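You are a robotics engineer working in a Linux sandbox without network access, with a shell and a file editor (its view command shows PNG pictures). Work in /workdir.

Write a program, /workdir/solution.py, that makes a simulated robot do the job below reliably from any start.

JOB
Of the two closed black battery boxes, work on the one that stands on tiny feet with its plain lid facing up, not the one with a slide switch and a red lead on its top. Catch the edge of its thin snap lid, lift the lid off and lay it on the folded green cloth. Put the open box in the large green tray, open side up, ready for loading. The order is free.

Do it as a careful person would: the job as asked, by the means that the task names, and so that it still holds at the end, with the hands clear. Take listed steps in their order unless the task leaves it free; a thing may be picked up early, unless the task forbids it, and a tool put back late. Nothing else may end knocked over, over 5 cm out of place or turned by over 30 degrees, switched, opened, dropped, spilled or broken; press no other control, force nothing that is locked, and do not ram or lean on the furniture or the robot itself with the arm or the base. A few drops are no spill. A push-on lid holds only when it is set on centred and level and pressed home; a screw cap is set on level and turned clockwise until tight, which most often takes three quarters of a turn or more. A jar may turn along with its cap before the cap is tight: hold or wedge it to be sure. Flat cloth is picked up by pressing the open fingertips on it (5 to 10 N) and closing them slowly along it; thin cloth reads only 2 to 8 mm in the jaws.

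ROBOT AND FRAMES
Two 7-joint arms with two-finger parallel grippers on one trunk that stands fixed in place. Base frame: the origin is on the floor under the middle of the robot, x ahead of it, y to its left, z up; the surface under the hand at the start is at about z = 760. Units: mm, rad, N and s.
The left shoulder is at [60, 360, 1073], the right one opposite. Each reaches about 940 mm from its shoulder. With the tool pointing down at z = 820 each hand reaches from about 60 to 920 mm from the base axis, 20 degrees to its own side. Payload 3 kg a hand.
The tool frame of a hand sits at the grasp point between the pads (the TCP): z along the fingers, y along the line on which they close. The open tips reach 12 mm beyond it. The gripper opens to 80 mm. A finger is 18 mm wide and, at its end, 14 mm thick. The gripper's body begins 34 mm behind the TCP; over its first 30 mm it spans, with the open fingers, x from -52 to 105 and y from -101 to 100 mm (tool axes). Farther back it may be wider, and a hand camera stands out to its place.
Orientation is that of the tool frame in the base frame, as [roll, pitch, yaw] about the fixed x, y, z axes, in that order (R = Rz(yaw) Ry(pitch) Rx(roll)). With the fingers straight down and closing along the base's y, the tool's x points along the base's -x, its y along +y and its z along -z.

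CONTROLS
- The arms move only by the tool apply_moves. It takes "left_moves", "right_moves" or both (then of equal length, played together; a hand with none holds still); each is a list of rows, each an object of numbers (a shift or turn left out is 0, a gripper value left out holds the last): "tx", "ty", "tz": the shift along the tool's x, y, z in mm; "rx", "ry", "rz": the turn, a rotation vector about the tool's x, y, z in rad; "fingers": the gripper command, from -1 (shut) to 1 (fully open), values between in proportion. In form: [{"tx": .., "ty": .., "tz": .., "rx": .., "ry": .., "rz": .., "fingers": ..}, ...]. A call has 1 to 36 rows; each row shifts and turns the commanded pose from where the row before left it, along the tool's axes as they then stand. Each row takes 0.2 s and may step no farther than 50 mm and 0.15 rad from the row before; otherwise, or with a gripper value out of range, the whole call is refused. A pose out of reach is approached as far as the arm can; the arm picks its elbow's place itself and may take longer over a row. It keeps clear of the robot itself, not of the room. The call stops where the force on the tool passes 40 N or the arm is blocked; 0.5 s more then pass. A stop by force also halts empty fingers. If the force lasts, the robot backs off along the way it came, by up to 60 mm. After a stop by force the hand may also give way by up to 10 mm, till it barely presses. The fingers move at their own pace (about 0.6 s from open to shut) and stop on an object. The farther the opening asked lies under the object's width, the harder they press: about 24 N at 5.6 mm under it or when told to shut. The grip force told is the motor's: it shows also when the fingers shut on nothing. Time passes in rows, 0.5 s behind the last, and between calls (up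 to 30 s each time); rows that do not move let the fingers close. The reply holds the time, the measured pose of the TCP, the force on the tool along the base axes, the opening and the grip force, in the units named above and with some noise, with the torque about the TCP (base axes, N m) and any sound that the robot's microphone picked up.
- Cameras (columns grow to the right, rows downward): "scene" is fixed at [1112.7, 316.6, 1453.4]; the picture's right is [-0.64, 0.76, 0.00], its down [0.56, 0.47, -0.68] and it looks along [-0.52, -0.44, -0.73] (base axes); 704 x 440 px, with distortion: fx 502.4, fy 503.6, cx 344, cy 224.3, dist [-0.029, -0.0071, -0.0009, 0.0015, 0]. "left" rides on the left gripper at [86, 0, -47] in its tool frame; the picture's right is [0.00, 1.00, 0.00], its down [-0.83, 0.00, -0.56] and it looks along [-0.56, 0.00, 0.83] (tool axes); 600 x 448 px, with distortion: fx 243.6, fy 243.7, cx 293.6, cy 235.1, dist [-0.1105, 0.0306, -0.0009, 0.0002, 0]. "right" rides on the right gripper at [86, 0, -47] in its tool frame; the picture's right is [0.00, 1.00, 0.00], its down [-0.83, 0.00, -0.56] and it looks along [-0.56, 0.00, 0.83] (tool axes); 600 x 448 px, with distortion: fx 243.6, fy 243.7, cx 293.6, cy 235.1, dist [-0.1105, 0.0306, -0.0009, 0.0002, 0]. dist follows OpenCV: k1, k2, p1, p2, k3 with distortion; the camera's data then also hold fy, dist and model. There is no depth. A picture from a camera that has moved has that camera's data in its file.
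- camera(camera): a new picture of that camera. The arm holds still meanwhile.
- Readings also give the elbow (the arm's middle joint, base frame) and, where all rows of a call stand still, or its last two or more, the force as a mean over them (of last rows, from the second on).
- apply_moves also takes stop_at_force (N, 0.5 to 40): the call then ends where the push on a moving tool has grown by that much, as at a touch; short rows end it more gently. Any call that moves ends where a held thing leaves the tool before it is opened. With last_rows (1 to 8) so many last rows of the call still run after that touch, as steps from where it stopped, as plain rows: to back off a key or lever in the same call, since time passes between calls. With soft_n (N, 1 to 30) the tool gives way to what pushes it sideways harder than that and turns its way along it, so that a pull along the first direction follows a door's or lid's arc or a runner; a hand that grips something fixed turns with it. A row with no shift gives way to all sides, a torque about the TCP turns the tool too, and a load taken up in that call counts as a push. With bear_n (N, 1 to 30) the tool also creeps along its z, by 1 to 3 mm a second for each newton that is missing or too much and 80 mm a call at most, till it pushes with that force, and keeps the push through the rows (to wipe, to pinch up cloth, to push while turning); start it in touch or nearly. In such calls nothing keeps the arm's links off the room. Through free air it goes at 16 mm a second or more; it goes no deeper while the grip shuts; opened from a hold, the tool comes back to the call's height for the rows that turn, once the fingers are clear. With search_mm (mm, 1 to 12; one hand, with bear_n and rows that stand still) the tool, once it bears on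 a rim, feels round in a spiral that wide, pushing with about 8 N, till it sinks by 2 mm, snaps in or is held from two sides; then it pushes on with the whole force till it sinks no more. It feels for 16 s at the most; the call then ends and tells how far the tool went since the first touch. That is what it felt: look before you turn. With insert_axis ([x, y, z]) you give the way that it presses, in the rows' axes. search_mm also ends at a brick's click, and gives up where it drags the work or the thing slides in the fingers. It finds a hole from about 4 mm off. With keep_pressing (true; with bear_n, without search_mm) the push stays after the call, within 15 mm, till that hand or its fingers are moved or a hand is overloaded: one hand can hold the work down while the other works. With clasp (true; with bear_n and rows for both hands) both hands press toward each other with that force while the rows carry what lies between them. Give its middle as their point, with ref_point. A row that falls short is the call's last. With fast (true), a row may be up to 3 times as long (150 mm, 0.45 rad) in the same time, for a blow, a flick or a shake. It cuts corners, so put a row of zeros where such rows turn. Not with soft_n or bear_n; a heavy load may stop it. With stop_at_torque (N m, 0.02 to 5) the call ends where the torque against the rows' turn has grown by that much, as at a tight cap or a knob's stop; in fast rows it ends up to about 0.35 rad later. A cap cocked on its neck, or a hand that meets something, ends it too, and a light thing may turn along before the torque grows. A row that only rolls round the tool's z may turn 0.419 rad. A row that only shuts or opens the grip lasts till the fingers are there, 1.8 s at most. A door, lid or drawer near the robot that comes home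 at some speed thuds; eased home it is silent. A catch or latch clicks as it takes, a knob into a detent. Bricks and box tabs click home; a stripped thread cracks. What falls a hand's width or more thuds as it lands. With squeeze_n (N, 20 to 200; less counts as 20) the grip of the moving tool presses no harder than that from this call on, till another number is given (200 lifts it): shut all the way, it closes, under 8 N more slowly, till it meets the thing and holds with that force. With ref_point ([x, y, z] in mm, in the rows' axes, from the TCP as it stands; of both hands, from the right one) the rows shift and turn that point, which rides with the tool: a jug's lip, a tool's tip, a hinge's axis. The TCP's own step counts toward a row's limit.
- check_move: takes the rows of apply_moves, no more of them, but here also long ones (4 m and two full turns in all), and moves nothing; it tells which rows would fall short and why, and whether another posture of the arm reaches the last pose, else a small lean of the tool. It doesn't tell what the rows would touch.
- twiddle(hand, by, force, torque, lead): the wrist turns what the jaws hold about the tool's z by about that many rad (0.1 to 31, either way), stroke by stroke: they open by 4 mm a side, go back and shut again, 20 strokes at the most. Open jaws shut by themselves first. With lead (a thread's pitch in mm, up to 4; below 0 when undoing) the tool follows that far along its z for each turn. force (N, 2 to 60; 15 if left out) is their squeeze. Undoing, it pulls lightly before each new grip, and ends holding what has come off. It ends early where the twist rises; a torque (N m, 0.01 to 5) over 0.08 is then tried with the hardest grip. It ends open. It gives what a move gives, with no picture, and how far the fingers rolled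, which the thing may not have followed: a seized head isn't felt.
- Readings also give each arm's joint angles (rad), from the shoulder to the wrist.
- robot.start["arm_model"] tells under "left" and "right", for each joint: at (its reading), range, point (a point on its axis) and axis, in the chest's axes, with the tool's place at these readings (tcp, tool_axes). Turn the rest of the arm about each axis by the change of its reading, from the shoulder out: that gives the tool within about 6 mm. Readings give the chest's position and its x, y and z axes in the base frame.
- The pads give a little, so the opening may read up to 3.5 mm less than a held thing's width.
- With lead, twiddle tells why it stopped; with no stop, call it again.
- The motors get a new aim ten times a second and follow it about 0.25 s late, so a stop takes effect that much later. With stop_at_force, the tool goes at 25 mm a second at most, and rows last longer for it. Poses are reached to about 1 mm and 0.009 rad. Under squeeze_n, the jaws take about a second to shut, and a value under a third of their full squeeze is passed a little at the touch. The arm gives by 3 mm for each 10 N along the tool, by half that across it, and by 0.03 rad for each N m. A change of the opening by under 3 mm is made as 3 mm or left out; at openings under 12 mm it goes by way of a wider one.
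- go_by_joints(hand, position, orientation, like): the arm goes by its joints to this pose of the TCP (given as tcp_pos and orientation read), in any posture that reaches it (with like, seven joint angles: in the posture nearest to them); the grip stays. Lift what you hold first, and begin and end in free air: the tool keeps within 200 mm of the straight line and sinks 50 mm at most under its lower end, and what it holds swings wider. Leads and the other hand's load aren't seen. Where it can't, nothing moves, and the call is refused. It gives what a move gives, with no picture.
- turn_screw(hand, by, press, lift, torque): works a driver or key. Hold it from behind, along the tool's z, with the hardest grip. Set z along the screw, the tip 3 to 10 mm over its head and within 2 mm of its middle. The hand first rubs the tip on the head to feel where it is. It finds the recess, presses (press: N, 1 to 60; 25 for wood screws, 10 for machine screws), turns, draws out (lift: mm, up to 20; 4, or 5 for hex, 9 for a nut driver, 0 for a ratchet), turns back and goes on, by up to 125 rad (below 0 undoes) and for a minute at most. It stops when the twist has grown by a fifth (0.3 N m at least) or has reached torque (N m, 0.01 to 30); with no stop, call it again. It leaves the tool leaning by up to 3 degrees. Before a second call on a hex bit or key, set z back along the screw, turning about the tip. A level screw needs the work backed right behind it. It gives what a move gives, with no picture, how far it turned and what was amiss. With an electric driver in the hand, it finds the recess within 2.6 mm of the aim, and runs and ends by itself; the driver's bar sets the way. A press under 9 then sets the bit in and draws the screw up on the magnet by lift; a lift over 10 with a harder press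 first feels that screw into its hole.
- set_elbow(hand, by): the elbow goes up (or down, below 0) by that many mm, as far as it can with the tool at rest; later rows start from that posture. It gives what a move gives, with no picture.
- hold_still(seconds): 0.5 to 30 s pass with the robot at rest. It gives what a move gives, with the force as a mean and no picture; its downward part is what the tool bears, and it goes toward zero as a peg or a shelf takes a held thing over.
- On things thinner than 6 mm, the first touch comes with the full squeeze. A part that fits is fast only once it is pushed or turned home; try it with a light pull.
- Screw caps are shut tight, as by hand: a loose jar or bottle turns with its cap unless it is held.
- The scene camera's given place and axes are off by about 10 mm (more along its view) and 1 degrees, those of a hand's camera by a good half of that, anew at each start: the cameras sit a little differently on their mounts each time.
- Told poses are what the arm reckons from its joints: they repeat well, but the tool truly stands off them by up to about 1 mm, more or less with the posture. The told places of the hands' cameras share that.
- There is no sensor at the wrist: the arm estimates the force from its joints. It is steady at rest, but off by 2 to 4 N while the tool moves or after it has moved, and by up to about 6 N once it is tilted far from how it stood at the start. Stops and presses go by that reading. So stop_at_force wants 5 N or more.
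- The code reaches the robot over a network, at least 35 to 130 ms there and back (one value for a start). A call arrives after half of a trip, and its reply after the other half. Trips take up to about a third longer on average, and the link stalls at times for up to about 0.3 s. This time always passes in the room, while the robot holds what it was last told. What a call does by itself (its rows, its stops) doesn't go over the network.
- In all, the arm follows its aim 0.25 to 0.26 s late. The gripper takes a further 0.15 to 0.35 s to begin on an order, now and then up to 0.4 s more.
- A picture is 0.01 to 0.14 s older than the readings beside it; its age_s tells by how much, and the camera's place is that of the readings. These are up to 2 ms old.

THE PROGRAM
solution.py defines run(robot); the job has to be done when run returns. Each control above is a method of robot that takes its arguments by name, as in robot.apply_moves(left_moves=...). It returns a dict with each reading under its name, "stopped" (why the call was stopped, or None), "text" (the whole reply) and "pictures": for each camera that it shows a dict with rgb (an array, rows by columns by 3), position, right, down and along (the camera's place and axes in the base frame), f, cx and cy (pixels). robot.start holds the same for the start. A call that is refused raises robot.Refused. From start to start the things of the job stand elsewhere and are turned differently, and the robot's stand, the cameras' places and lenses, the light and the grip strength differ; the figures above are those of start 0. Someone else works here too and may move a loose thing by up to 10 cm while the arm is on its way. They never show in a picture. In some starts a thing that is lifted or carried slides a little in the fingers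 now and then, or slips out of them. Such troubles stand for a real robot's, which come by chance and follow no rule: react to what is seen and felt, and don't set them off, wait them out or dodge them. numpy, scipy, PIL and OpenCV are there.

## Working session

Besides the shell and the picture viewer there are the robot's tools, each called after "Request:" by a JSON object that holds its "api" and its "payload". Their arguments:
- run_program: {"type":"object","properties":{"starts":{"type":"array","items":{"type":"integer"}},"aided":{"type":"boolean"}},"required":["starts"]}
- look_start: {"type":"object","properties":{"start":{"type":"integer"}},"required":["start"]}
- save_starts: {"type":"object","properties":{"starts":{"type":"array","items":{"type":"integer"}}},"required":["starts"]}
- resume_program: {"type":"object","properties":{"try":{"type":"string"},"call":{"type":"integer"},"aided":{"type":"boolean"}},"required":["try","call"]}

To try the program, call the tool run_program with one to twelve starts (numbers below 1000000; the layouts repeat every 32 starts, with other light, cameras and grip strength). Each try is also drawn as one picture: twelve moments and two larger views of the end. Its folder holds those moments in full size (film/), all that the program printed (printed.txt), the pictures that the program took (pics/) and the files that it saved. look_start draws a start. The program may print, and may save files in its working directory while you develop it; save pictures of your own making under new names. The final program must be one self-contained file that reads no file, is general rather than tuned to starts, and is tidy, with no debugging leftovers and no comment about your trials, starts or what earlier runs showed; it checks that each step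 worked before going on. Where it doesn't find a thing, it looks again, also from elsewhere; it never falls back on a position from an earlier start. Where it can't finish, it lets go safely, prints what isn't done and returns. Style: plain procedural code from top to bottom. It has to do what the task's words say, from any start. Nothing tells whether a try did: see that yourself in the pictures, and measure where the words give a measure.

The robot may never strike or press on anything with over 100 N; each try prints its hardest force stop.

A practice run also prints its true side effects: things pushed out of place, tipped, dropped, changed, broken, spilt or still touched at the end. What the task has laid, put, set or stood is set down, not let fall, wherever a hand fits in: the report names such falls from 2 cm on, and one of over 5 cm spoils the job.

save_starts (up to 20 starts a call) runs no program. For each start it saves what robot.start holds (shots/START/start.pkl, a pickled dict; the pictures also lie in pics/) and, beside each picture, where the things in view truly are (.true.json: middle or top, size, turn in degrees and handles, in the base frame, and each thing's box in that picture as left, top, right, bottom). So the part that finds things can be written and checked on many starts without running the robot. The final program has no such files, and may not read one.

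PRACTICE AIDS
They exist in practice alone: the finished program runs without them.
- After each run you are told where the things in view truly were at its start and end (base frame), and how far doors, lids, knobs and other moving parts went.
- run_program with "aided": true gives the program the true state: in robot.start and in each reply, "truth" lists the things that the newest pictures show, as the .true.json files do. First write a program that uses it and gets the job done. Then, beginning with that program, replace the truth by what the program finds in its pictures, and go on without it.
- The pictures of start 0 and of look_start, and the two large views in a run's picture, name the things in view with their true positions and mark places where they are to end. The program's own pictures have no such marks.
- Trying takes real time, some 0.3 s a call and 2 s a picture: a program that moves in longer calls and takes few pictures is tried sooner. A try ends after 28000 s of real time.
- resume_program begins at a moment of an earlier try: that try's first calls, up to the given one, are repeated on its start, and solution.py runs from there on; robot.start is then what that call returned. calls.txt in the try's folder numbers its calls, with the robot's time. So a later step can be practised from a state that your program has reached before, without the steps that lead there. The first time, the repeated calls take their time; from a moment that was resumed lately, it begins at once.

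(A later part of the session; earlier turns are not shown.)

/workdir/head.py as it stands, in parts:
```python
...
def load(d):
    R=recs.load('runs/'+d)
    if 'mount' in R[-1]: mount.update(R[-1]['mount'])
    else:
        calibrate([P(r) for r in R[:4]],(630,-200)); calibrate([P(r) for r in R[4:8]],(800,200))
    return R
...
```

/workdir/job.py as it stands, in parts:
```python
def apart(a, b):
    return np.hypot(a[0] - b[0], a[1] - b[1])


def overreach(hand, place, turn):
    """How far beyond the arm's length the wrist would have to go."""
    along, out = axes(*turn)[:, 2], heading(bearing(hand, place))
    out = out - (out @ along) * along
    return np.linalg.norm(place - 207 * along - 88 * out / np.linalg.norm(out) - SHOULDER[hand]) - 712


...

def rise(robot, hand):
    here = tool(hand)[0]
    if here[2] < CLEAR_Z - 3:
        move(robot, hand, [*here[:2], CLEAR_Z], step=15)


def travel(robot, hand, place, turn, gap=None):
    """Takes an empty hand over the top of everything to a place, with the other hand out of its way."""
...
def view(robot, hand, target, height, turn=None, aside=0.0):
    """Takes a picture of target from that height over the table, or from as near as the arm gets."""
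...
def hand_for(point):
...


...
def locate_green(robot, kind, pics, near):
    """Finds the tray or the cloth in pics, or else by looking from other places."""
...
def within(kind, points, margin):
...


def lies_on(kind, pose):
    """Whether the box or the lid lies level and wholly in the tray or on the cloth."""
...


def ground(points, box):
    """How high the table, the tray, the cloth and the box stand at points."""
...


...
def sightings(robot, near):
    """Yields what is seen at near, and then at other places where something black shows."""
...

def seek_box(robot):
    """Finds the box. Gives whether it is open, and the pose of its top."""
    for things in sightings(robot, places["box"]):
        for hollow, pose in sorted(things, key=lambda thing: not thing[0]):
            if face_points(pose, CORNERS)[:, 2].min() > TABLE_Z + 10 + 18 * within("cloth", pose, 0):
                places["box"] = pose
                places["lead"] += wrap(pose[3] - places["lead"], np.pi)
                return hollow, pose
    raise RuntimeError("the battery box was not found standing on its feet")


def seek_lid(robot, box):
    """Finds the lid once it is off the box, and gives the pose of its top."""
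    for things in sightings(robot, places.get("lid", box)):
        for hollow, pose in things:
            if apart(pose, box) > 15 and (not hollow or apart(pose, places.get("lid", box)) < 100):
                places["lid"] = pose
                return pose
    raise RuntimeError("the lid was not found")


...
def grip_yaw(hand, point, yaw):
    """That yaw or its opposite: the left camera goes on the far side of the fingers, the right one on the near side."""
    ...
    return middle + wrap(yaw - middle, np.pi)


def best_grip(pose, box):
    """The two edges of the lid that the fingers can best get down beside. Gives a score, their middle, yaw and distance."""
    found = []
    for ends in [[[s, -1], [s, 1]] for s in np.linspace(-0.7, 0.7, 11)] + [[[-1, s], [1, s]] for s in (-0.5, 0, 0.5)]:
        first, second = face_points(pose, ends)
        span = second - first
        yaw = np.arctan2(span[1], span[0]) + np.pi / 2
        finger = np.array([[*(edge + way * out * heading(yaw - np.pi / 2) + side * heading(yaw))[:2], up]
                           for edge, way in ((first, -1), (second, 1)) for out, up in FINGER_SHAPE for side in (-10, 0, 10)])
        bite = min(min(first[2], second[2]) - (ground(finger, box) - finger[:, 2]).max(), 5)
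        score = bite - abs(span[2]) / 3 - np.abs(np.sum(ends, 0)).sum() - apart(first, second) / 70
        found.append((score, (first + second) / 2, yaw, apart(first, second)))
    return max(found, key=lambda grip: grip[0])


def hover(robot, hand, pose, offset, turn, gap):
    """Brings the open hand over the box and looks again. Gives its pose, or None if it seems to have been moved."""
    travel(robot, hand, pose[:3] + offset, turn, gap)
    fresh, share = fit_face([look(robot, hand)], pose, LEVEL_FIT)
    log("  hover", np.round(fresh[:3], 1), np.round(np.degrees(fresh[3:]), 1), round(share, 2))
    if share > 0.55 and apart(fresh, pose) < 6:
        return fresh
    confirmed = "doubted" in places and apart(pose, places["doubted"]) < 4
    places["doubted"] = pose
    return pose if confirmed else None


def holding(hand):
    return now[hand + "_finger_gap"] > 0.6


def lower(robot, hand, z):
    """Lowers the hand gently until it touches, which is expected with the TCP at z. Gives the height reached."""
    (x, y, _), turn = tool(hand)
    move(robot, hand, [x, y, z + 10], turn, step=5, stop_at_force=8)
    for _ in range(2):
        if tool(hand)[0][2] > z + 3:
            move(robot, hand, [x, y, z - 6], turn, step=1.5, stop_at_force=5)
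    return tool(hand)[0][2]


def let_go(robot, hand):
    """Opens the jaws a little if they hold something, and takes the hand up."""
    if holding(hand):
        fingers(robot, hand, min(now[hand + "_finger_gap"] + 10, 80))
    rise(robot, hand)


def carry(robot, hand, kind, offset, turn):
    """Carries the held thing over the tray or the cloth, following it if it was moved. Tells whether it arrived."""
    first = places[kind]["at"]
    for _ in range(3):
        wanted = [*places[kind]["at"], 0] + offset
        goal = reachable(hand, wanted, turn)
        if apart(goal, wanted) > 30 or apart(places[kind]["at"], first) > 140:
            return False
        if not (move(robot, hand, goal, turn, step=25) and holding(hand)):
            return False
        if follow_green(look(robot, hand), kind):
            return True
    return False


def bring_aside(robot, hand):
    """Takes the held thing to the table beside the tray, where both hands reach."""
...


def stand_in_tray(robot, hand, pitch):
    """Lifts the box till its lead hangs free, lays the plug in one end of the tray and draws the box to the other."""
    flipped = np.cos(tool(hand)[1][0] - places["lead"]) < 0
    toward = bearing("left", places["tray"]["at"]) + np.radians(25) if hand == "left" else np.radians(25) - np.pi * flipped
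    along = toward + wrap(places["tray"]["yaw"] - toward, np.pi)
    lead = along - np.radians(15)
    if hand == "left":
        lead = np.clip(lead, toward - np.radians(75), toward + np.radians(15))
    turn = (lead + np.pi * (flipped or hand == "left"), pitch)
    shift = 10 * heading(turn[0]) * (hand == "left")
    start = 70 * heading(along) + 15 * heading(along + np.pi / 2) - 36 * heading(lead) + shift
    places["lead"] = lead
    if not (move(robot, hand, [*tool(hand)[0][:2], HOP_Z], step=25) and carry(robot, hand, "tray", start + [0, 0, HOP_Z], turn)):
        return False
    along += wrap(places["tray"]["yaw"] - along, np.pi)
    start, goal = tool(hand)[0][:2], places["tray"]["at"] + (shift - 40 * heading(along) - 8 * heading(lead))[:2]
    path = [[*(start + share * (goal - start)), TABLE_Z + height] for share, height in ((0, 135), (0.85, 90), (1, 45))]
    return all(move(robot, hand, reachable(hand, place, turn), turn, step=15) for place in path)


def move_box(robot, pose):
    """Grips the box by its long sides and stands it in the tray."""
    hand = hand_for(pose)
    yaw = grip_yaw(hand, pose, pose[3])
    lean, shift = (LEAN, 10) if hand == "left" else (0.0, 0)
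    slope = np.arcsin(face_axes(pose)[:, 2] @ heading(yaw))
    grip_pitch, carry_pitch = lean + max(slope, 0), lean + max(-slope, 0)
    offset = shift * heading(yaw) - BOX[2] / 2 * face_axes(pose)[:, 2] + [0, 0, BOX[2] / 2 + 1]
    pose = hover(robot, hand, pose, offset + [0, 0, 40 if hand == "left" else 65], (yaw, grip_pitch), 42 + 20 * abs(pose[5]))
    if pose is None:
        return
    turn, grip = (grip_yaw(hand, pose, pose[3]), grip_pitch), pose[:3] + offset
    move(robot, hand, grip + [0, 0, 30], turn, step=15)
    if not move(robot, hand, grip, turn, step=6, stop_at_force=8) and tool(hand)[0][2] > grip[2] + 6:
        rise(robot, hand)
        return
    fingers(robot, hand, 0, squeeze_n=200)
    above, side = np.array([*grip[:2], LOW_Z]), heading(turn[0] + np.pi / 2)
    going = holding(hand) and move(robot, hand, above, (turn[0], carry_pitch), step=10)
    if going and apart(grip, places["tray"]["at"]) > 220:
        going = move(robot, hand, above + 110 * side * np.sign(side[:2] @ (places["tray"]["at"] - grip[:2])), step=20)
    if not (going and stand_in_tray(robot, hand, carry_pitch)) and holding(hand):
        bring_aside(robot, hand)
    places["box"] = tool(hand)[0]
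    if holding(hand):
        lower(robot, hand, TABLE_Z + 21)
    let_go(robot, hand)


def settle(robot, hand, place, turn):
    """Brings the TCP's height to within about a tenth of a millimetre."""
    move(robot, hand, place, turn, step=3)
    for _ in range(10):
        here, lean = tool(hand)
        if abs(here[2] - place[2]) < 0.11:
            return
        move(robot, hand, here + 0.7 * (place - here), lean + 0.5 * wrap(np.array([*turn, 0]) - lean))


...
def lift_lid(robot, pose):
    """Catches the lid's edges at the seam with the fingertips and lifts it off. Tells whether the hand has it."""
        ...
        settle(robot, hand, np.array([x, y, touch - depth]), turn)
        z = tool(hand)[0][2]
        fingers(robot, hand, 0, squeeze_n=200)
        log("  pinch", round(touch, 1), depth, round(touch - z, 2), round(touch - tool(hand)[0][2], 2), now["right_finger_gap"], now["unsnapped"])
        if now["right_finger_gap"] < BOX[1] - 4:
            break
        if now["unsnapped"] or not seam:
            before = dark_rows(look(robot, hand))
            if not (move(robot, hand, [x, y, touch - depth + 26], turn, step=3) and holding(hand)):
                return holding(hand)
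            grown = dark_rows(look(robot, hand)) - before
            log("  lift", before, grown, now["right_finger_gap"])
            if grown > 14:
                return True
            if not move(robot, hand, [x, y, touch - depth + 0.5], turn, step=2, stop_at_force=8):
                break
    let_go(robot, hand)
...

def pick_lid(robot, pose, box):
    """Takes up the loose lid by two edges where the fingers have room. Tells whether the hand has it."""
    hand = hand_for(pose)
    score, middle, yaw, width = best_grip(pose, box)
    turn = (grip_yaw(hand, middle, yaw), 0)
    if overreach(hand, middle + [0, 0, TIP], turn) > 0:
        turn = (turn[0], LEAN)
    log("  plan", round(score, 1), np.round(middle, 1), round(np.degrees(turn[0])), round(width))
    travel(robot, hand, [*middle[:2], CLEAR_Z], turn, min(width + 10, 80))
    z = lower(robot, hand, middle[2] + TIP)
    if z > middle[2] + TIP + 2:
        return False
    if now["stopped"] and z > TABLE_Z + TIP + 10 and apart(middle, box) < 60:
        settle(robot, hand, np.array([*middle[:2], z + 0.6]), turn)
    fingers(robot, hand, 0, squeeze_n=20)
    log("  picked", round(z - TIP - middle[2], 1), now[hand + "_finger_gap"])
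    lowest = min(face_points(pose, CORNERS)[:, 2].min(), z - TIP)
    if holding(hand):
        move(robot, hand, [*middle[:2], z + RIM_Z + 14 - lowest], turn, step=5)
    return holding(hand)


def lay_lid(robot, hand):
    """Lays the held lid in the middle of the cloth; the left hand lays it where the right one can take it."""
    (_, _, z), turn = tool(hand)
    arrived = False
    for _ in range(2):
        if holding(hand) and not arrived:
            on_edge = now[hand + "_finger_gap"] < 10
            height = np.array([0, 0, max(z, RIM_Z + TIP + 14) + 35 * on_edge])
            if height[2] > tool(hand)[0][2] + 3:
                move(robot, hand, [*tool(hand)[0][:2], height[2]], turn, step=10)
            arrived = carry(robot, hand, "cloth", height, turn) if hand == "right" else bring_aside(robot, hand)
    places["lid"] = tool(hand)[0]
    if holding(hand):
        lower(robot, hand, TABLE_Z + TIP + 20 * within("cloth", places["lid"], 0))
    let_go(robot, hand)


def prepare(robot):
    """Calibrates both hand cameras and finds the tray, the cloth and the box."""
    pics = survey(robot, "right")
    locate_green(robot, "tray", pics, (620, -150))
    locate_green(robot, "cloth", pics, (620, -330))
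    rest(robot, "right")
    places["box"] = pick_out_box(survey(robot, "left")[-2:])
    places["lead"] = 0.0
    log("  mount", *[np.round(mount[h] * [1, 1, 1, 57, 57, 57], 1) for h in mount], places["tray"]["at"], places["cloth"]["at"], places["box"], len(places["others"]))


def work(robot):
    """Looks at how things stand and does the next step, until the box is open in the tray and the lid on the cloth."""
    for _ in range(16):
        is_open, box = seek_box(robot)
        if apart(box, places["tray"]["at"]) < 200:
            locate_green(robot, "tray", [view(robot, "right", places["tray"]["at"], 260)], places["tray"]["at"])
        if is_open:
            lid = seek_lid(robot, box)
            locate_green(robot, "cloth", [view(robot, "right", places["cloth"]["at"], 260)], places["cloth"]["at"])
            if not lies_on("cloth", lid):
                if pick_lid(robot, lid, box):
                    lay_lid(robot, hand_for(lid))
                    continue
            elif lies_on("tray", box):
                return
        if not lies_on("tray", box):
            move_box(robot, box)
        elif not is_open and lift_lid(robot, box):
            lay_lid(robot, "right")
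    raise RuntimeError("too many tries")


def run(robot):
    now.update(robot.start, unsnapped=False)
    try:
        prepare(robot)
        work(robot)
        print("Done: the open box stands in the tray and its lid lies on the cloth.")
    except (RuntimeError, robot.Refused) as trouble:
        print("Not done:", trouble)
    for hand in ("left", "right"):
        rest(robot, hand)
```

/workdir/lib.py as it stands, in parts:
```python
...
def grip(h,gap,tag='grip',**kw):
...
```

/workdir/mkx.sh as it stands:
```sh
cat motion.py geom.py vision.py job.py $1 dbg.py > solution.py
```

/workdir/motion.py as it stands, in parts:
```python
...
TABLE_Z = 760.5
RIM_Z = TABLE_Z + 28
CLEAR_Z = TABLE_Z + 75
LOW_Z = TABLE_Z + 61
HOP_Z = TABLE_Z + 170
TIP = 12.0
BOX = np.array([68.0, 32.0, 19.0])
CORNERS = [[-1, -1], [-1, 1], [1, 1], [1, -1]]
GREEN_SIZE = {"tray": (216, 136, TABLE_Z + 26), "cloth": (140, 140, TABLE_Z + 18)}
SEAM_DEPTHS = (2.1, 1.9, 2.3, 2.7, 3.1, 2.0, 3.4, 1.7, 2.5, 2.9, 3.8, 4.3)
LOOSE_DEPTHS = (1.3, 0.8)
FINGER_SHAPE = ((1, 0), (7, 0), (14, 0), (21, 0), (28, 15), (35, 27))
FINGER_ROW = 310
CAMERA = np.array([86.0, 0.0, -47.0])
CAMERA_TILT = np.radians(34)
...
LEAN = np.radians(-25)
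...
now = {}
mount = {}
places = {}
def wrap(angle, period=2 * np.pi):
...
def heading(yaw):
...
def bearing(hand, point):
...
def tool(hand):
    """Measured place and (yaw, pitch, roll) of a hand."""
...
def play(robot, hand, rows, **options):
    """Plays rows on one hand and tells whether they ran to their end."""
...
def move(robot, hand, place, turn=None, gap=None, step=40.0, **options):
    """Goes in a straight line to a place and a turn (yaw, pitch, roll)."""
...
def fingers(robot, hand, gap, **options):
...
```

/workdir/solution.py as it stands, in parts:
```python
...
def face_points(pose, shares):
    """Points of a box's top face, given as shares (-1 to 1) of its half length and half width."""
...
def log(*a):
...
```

```bash
cd /workdir && cp job.py bak/job_v3.py && python3 - <<'E'
m=open('motion.py').read()
m=m.replace("SEAM_DEPTHS = (2.1, 1.9, 2.3, 2.7, 3.1, 2.0, 3.4, 1.7, 2.5, 2.9, 3.8, 4.3)","SEAM_DEPTHS = (2.1, 1.9, 2.3, 1.6, 2.7, 3.1, 1.2, 2.0, 3.4, 0.8, 2.5, 2.9, 3.8)")
m=m.replace("HOP_Z = TABLE_Z + 170\n","LID_Z = TABLE_Z + 70\nHOP_Z = TABLE_Z + 170\n")
m=m.replace("FINGER_ROW = 310\n","""EDGE_GRIPS = [[[s, -1], [s, 1]] for s in np.linspace(-0.7, 0.7, 11)] + [[[-1, s], [1, s]] for s in (-0.5, 0, 0.5)]
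TOP_TOUCHES = [[[s, t], [s + u, t + 0.01 - u]] for s in np.linspace(-0.8, 0.8, 9) for t in (-0.6, 0, 0.6) for u in (0, 0.01)]
FINGER_ROW = 310
""")
open('motion.py','w').write(m)

j=open('job.py').read()
def swap(a,b,new):
    global j
    j=j.replace(j[j.index(a):j.index(b)] if b else j[j.index(a):],new)
swap("def seek_box(","def seek_lid(",'''def seek_box(robot):
    """Finds the box. Gives whether it is open, and the pose of its top."""
    for things in sightings(robot, places["box"]):
        for hollow, pose in sorted(things, key=lambda thing: not thing[0]):
            if face_points(pose, CORNERS)[:, 2].min() > TABLE_Z + 10 + 18 * within("cloth", pose, 0):
                places["box"] = pose
                places["lead"] += wrap(pose[3] - places["lead"], np.pi)
                return hollow, pose
        if "lid" in places and any(apart(pose, places["box"]) < 60 for _, pose in things):
            return True, places["box"]
    raise RuntimeError("the battery box was not found standing on its feet")


''')
swap("def best_grip(","def hover(",'''def best_grip(pose, box, choices):
    """The pair of points on the lid that the fingers can best get down to. Gives a score, their middle, yaw and distance."""
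    found = []
    for ends in choices:
        first, second = face_points(pose, ends)
        span = second - first
        yaw = np.arctan2(span[1], span[0]) + np.pi / 2
        finger = np.array([[*(edge + way * out * heading(yaw - np.pi / 2) + side * heading(yaw))[:2], up]
                           for edge, way in ((first, -1), (second, 1)) for out, up in FINGER_SHAPE for side in (-10, 0, 10)])
        bite = min(min(first[2], second[2]) - (ground(finger, box) - finger[:, 2]).max(), 5)
        score = bite - abs(span[2]) / 3 - np.abs(np.sum(ends, 0)).sum() - apart(first, second) / 70
        found.append((score, (first + second) / 2, yaw, apart(first, second)))
    return max(found, key=lambda grip: grip[0])


''')
swap("def stand_in_tray(","def move_box(",'''def stand_in_tray(robot, hand, pitch):
    """Lifts the box till its lead hangs free, lays the plug in one end of the tray and draws the box to the other."""
    flipped = np.cos(tool(hand)[1][0] - places["lead"]) < 0
    toward = bearing("left", places["tray"]["at"]) + np.radians(10) if hand == "left" else np.radians(25) - np.pi * flipped
    along = toward + wrap(places["tray"]["yaw"] - toward, np.pi)
    lead = along - np.radians(15)
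    if hand == "left":
        lead = np.clip(lead, toward - np.radians(60), toward + np.radians(30))
    turn = (lead + np.pi * (flipped or hand == "left"), pitch)
    shift = 10 * heading(turn[0]) * (hand == "left")
    start = 70 * heading(along) + 15 * heading(along + np.pi / 2) - 36 * heading(lead) + shift
    places["lead"] = lead
    if not (move(robot, hand, [*tool(hand)[0][:2], HOP_Z], step=25) and carry(robot, hand, "tray", start + [0, 0, HOP_Z], turn)):
        return False
    along += wrap(places["tray"]["yaw"] - along, np.pi)
    goal = places["tray"]["at"] + (shift - 40 * heading(along) - 8 * heading(lead))[:2]
    for spot in np.linspace(tool(hand)[0][:2], goal, 10):
        if tool(hand)[0][2] > CLEAR_Z + 3 and not move(robot, hand, [*spot, CLEAR_Z], turn, step=15):
            return False
    return move(robot, hand, [*goal, TABLE_Z + 42], turn, step=15)


''')
j=j.replace('"""Grips the box by its long sides and stands it in the tray."""','"""Grips the box by its long sides and stands it in the tray. Tells whether it was held till it stood."""')
j=j.replace('''    if pose is None:
        return
    turn, grip''','''    if pose is None:
        return False
    turn, grip''').replace('''        rise(robot, hand)
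        return
    fingers(robot, hand, 0, squeeze_n=200)''','''        rise(robot, hand)
        return False
    fingers(robot, hand, 0, squeeze_n=200)''')
swap('''    if not (going and stand_in_tray''',"def settle(",'''    if not (going and stand_in_tray(robot, hand, carry_pitch)) and holding(hand):
        bring_aside(robot, hand)
    places["box"] = np.array([*tool(hand)[0][:2], TABLE_Z + BOX[2], tool(hand)[1][0], 0, 0])
    return set_down(robot, hand)


''')
swap("def holding(","def lower(",'''def holding(hand):
    """Whether the jaws are pressed onto something."""
    return now[hand + "_finger_gap"] > 0.6 and now[hand + "_gripper_force"] > 5


''')
swap("def let_go(","def carry(",'''def let_go(robot, hand):
    """Opens the jaws a little if they hold something, and takes the hand up."""
    if holding(hand):
        fingers(robot, hand, min(now[hand + "_finger_gap"] + 10, 80))
    rise(robot, hand)


def set_down(robot, hand, below=20.0):
    """Lowers the held thing, which reaches that far below the TCP, till it rests, and lets go. Tells whether it was still held."""
    if holding(hand):
        lower(robot, hand, TABLE_Z + below + 20 * within("cloth", tool(hand)[0], 0))
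    held = holding(hand)
    let_go(robot, hand)
    return held


''')
j=j.replace("touch - depth + 26], turn, step=3)","LID_Z], turn, step=4)")
swap("def pick_lid(","def lay_lid(",'''def come_down_on(robot, hand, spot, yaw, gap):
    """Lowers the fingertips onto a spot, or as far as they get. Gives the hand's turn and the TCP's height."""
    turn = (grip_yaw(hand, spot, yaw), 0)
    if overreach(hand, spot + [0, 0, TIP], turn) > 0:
        turn = (turn[0], LEAN)
    travel(robot, hand, [*spot[:2], CLEAR_Z], turn, gap)
    return turn, lower(robot, hand, spot[2] + TIP)


def pick_lid(robot, hand, pose, box):
    """Takes up the loose lid by two edges where the fingers have room. Tells whether the hand has it."""
    score, middle, yaw, width = best_grip(pose, box, EDGE_GRIPS)
    log("  plan", round(score, 1), np.round(middle, 1), round(np.degrees(yaw)), round(width))
    if score < -4:
        return False
    turn, z = come_down_on(robot, hand, middle, yaw, min(width + 10, 80))
    if z > middle[2] + TIP + 2:
        return False
    if now["stopped"] and z > TABLE_Z + TIP + 10 and apart(middle, box) < 60:
        settle(robot, hand, np.array([*middle[:2], z + 0.6]), turn)
    fingers(robot, hand, 0, squeeze_n=20)
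    log("  picked", round(z - TIP - middle[2], 1), now[hand + "_finger_gap"])
    lowest = min(face_points(pose, CORNERS)[:, 2].min(), z - TIP)
    if holding(hand):
        move(robot, hand, [*middle[:2], z + RIM_Z + 14 - lowest], turn, step=5)
    return holding(hand)


def draw_lid(robot, hand, pose, box):
    """Draws the loose lid under the shut fingertips to where there is more room around it."""
    around = face_points(pose, np.dstack(np.meshgrid(np.linspace(-1.5, 1.5, 25), np.linspace(-2.6, 2.6, 21))))
    shift = min((35 * heading(way) for way in np.radians(np.arange(0, 360, 15))), key=lambda s: ground(around + s, box).mean())
    score, spot, yaw, _ = best_grip(pose, box, TOP_TOUCHES)
    log("  draw", round(score, 1), np.round(spot, 1), round(np.degrees(yaw)), np.round(shift))
    turn, z = come_down_on(robot, hand, spot, yaw, 3)
    if z < spot[2] + TIP + 9:
        move(robot, hand, tool(hand)[0] + shift, turn, step=2.5, bear_n=4)
    places["lid"] = tool(hand)[0]
    rise(robot, hand)


''')
swap("def lay_lid(","def prepare(",'''def lay_lid(robot, hand):
    """Lays the held lid in the middle of the cloth; the left hand lays it where the right one can take it."""
    (_, _, z), turn = tool(hand)
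    arrived = False
    for _ in range(2):
        if holding(hand) and not arrived:
            on_edge = now[hand + "_finger_gap"] < 10
            height = np.array([0, 0, max(z, RIM_Z + TIP + 14) + 35 * on_edge])
            if height[2] > tool(hand)[0][2] + 3:
                move(robot, hand, [*tool(hand)[0][:2], height[2]], turn, step=10)
            arrived = carry(robot, hand, "cloth", height, turn) if hand == "right" else bring_aside(robot, hand)
    places["lid"] = tool(hand)[0]
    set_down(robot, hand, TIP)


''')
swap("def work(","def run(",'''def work(robot):
    """Looks at how things stand and does the next step, until the box is open in the tray and the lid on the cloth."""
    misses = 0
    for _ in range(24):
        is_open, box = seek_box(robot)
        if apart(box, places["tray"]["at"]) < 200:
            locate_green(robot, "tray", [view(robot, "right", places["tray"]["at"], 260)], places["tray"]["at"])
        in_tray = now["stood"] and lies_on("tray", box)
        if is_open:
            lid = seek_lid(robot, box)
            locate_green(robot, "cloth", [view(robot, "right", places["cloth"]["at"], 260)], places["cloth"]["at"])
            if lies_on("cloth", lid):
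                if in_tray:
                    return
                now["stood"] = move_box(robot, box)
            elif pick_lid(robot, hand_for(lid), lid, box):
                lay_lid(robot, hand_for(lid))
            else:
                draw_lid(robot, hand_for(lid), lid, box)
        elif not in_tray or misses == 3:
            now["stood"], misses = move_box(robot, box), 0
        elif lift_lid(robot, box):
            lay_lid(robot, "right")
        else:
            misses += 1
    raise RuntimeError("too many tries")


''')
j=j.replace("now.update(robot.start, unsnapped=False)","now.update(robot.start, unsnapped=False, stood=False)")
open('job.py','w').write(j)
E
cat > res.py <<'E'
# res.py RUN CALL [xfile]: build solution.py that resumes work() with the state recorded before CALL
import sys,recs,pickle,base64,subprocess
d,c=sys.argv[1],int(sys.argv[2])
r=[r for r in recs.load('runs/'+d) if r['call']<=c][-1]
s=base64.b64encode(pickle.dumps((r['mount'],r['places']))).decode()
x=f'''
def prepare(robot):
    import pickle,base64
    m,p=pickle.loads(base64.b64decode("{s}"))
    mount.update(m); places.update(p); now.update(unsnapped=True,stood=True)
    play(robot,'right',[{{}}])
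'''+''.join(open(f).read() for f in sys.argv[3:])
open('/tmp/xr.py','w').write(x); subprocess.run(['bash','mkx.sh','/tmp/xr.py'])
E
sed -i "s/'nudge'/'draw_lid'/" sum.sh; python3 res.py 031_start31 79
grep -E 'g [0-9.]+ [0-9.]+' runs/031_start31/log.txt | grep -E 'pick_lid/fingers|pick_lid [0-9]|lay_lid' | cut -c1-120 | head -5
```

```text
58 r lay_lid/carry 99.9 [605.1, -148.0, 820.5] [-3.14, -0.003, -1.594] [1.0, 1.0, -0.9] g 0.0 17.5  the held thing left 
59 r lay_lid/let_go/rise 101.3 [605.4, -148.1, 835.6] [-3.14, -0.003, -1.594] [0.7, 0.6, -1.3] g 0.0 18.3 
75 r pick_lid/fingers 129.4 [598.5, -118.0, 774.6] [3.141, 0.003, -1.585] [-0.6, 0.2, 2.6] g 31.1 18.1 
76 r pick_lid 132.0 [598.9, -118.1, 813.2] [3.135, -0.002, -1.574] [0.2, 1.0, -1.3] g 31.1 17.6 
77 r lay_lid/carry 133.1 [608.9, -168.2, 814.2] [3.136, -0.002, -1.574] [-0.7, 1.4, -1.6] g 12.4 0.1  the held thing lef
```

Request:
{"api": "resume_program", "payload": {"try": "031_start31", "call": 79, "aided": true}}

```text
start 31: the program ran to its end; ended at 776 s after 406 calls; force stops 0; side effects: box a tipped; picture: runs/037_start31/film.png
truly, at the start (base frame, mm): footed battery box middle [814.0, 173.0, 770.0], turned -94.0 degrees; folded cleaning cloth middle [646.0, -319.0, 770.0], turned 94.0 degrees; kit tray top [583.0, -90.0, 763.0], turned -90.0 degrees; purple nine volt battery middle [697.0, 266.0, 769.0], turned -89.0 degrees; red battery lead middle [715.0, 202.0, 771.0]; alkaline battery middle [698.0, 289.0, 768.0], turned 3.0 degrees; barrel plug middle [700.0, 153.0, 766.0], turned 107.0 degrees; black battery lead middle [717.0, 204.0, 770.0]; kit tray middle [583.0, -90.0, 775.0], turned -90.0 degrees; alkaline battery middle [698.0, 303.0, 768.0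], turned 3.0 degrees; red jumper wire middle [665.0, 362.0, 762.0]; flat battery box lid middle [739.0, 227.0, 762.0], turned 86.0 degrees; nine volt holder middle [734.0, 175.0, 771.0], turned -99.0 degrees; red jumper wire middle [679.0, 364.0, 762.0]; flat battery box middle [739.0, 227.0, 771.0], turned 86.0 degrees; black holder lead middle [744.0, 144.0, 764.0]
truly, at the end (base frame, mm): footed battery box middle [601.0, -28.0, 772.0], turned -27.0 degrees; folded cleaning cloth middle [646.0, -319.0, 770.0], turned 94.0 degrees; kit tray top [565.0, -74.0, 763.0], turned -92.0 degrees; propeller middle [508.0, -516.0, 804.0], turned to 0.0 degrees (shut 0.0, open 360.0); motor module middle [500.0, -510.0, 780.0], turned -90.0 degrees; lamp module middle [600.0, -510.0, 775.0], turned -90.0 degrees; red jumper wire middle [665.0, 362.0, 762.0]; red jumper wire middle [679.0, 364.0, 762.0]; black jumper wire middle [670.0, 403.0, 762.0]; alkaline battery middle [698.0, 303.0, 768.0], turned 3.0 degrees; alkaline battery middle [698.0, 289.0, 768.0], turned 3.0 degrees; purple nine volt battery middle [697.0, 266.0, 769.0], turned -89.0 degrees; orange jumper wire middle [686.0, 404.0, 762.0]; green jumper wire middle [692.0, 408.0, 762.0]; white jumper wire middle [698.0, 403.0, 762.0]; blue jumper wire middle [705.0, 408.0, 762.0]
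truly, parts that move: red button cap slides from 0 (shut) to 0 (open) mm: -0 at the start, -0 to -0 on the way, -0 at the end; green button cap slides from 0 (shut) to 0 (open) mm: -0 at the start, -0 to -0 on the way, -0 at the end; blue button cap slides from 0 (shut) to 0 (open) mm: -0 at the start, -0 to -0 on the way, -0 at the end; white button cap slides from 0 (shut) to 0 (open) mm: -0 at the start, -0 to -0 on the way, -0 at the end; propeller turns from 0 (shut) to 360 (open) degrees: 0 at the start, 0 to 0 on the way, 0 at the end; yellow button cap slides from 0 (shut) to 0 (open) mm: -0 at the start, -0 to -0 on the way, -0 at the end; footed battery box switch slides from -3 (shut) to 0 (open) mm: -3 at the start, -3 to -3 on the way, -3 at the end
Not done: too many tries
```

```bash
cd /workdir && d=$(ls runs | tail -1); ./sum.sh ${d:0:3}; grep -E 'draw|plan|picked|PIC.*seek_box' runs/$d/log.txt | cut -c1-140 | head -30
```

```text
037_start31: draw_lid@14 lift_lid@25 p1.3 p0.8 lift_lid@67 p1.3 p0.8 lift_lid@97 p1.3 p0.8 move_box@127 lift_lid@148 p1.3 p0.8 lift_lid@177 p1.3 p0.8 LOST@204z797.2 lift_lid@212 p1.3 p0.8 move_box@241 move_box@252 move_box@263 move_box@271 move_box@282 move_box@293 move_box@304 move_box@315 move_box@326 move_box@337 move_box@348 move_box@359 move_box@370 move_box@381 move_box@392 move_box@400 Not done: too many tries
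3 PIC 0 r seek_box/sightings/inspect ('box', [577, -43, 771], -176, 0) ('box lid', [616, -142, 763], -5, 180)
5 PIC 1 r seek_box/sightings/inspect ('box', [577, -43, 771], -176, 0) ('box lid', [616, -142, 763], -5, 180)
  plan -26.8 [ 617.5 -142.   763.2] 265 32
  draw 0.7 [ 617.5 -141.8  763.2] 175 [-34.   9.   0.]
14 r draw_lid/come_down_on/travel 157.5 [617.7, -142.4, 835.6] [3.14, 0.0, 3.058] [-0.6, 0.4, -0.4] g 2.0 0.0 
15 r draw_lid/come_down_on/lower 160.7 [618.3, -141.7, 785.5] [3.14, 0.0, 3.06] [-0.3, -1.0, -1.5] g 2.0 0.1 
16 r draw_lid/come_down_on/lower 162.9 [617.9, -142.7, 776.6] [3.14, -0.002, 3.06] [0.0, 0.0, -1.2] g 2.0 0.1  the force on the tool changed
17 r draw_lid 166.9 [585.3, -133.6, 776.4] [-3.138, 0.009, 3.056] [-0.2, 0.1, 3.3] g 2.0 0.1 
18 r draw_lid/rise 168.8 [583.6, -133.9, 833.1] [-3.138, 0.007, 3.058] [-1.7, -0.2, -1.6] g 2.0 0.0 
20 PIC 6 r seek_box/sightings/inspect ('box', [536, -47, 771], -52, 179) ('box lid', [583, -133, 764], -6, 179)
22 PIC 7 r seek_box/sightings/inspect ('box', [536, -47, 771], -52, 179) ('box lid', [583, -133, 764], -6, 179)
62 PIC 14 r seek_box/sightings/inspect ('box', [536, -46, 772], -52, 177) ('box lid', [583, -133, 764], -6, 179)
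64 PIC 15 r seek_box/sightings/inspect ('box', [536, -46, 772], -52, 177) ('box lid', [583, -133, 764], -6, 179)
92 PIC 22 r seek_box/sightings/inspect ('box', [537, -45, 772], -52, 177) ('box lid', [584, -133, 764], -6, 179)
94 PIC 23 r seek_box/sightings/inspect ('box', [537, -45, 772], -52, 177) ('box lid', [584, -133, 764], -6, 179)
122 PIC 30 r seek_box/sightings/inspect ('box', [536, -45, 772], -51, 177) ('box lid', [584, -132, 764], -6, 179)
124 PIC 31 r seek_box/sightings/inspect ('box', [536, -45, 772], -51, 177) ('box lid', [584, -132, 764], -6, 179)
143 PIC 35 r seek_box/sightings/inspect ('box', [577, -26, 772], -45, 180) ('box lid', [584, -132, 763], -6, 180)
145 PIC 36 r seek_box/sightings/inspect ('box', [577, -26, 772], -45, 180) ('box lid', [584, -132, 763], -6, 180)
172 PIC 43 r seek_box/sightings/inspect ('box', [575, -28, 772], -45, 180) ('box lid', [584, -132, 763], -6, 180)
174 PIC 44 r seek_box/sightings/inspect ('box', [575, -28, 772], -45, 180) ('box lid', [584, -132, 763], -6, 180)
207 PIC 50 r seek_box/sightings/inspect ('box', [585, -36, 771], -36, 180) ('box lid', [585, -133, 763], -6, 180)
209 PIC 51 r seek_box/sightings/inspect ('box', [585, -36, 771], -36, 180) ('box lid', [585, -133, 763], -6, 180)
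236 PIC 58 r seek_box/sightings/inspect ('box', [586, -33, 772], -35, 180) ('box lid', [587, -132, 763], -7, 180)
238 PIC 59 r seek_box/sightings/inspect ('box', [586, -33, 772], -35, 180) ('box lid', [587, -132, 763], -7, 180)
247 PIC 62 r seek_box/sightings/inspect ('box', [591, -32, 772], -29, 180) ('box lid', [588, -131, 763], -7, 180)
249 PIC 63 r seek_box/sightings/inspect ('box', [591, -32, 772], -29, 180) ('box lid', [588, -131, 763], -7, 180)
258 PIC 66 r seek_box/sightings/inspect ('box', [592, -32, 772], -27, 180) ('box lid', [589, -131, 763], -7, 180)
260 PIC 67 r seek_box/sightings/inspect ('box', [592, -32, 772], -27, 180) ('box lid', [589, -131, 763], -7, 180)
266 PIC 70 r seek_box/sightings/inspect ('box', [592, -32, 772], -27, 180) ('box lid', [589, -131, 763], -7, 180)
```

```bash
cd /workdir; ls; cat build.sh; wc -l motion.py geom.py vision.py job.py dbg.py
```

```text
aided.py
bak
brief.sh
build.sh
dbg.py
e1.py
e2.py
e3.py
e4.py
e5.py
geom.py
head.py
job.py
last.sh
lib.py
logs.sh
mk.sh
mkx.sh
mont.py
motion.py
mounts011.pkl
pics
recs.py
res.py
runs
sheet6.py
shots
solution.py
start0
sum.sh
t_cal.py
t_cast.py
t_col.py
t_find.py
t_open.py
t_ov.py
t_st.py
t_vis.py
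top.py
truth.py
vision.py
x1.py
x2.py
x3.py
x4.py
x5.py
x6.py
cat motion.py geom.py vision.py job.py dbg.py > solution.py; python3 -c "import ast;ast.parse(open('solution.py').read())"
  108 motion.py
   87 geom.py
  131 vision.py
  486 job.py
   39 dbg.py
  851 total
```

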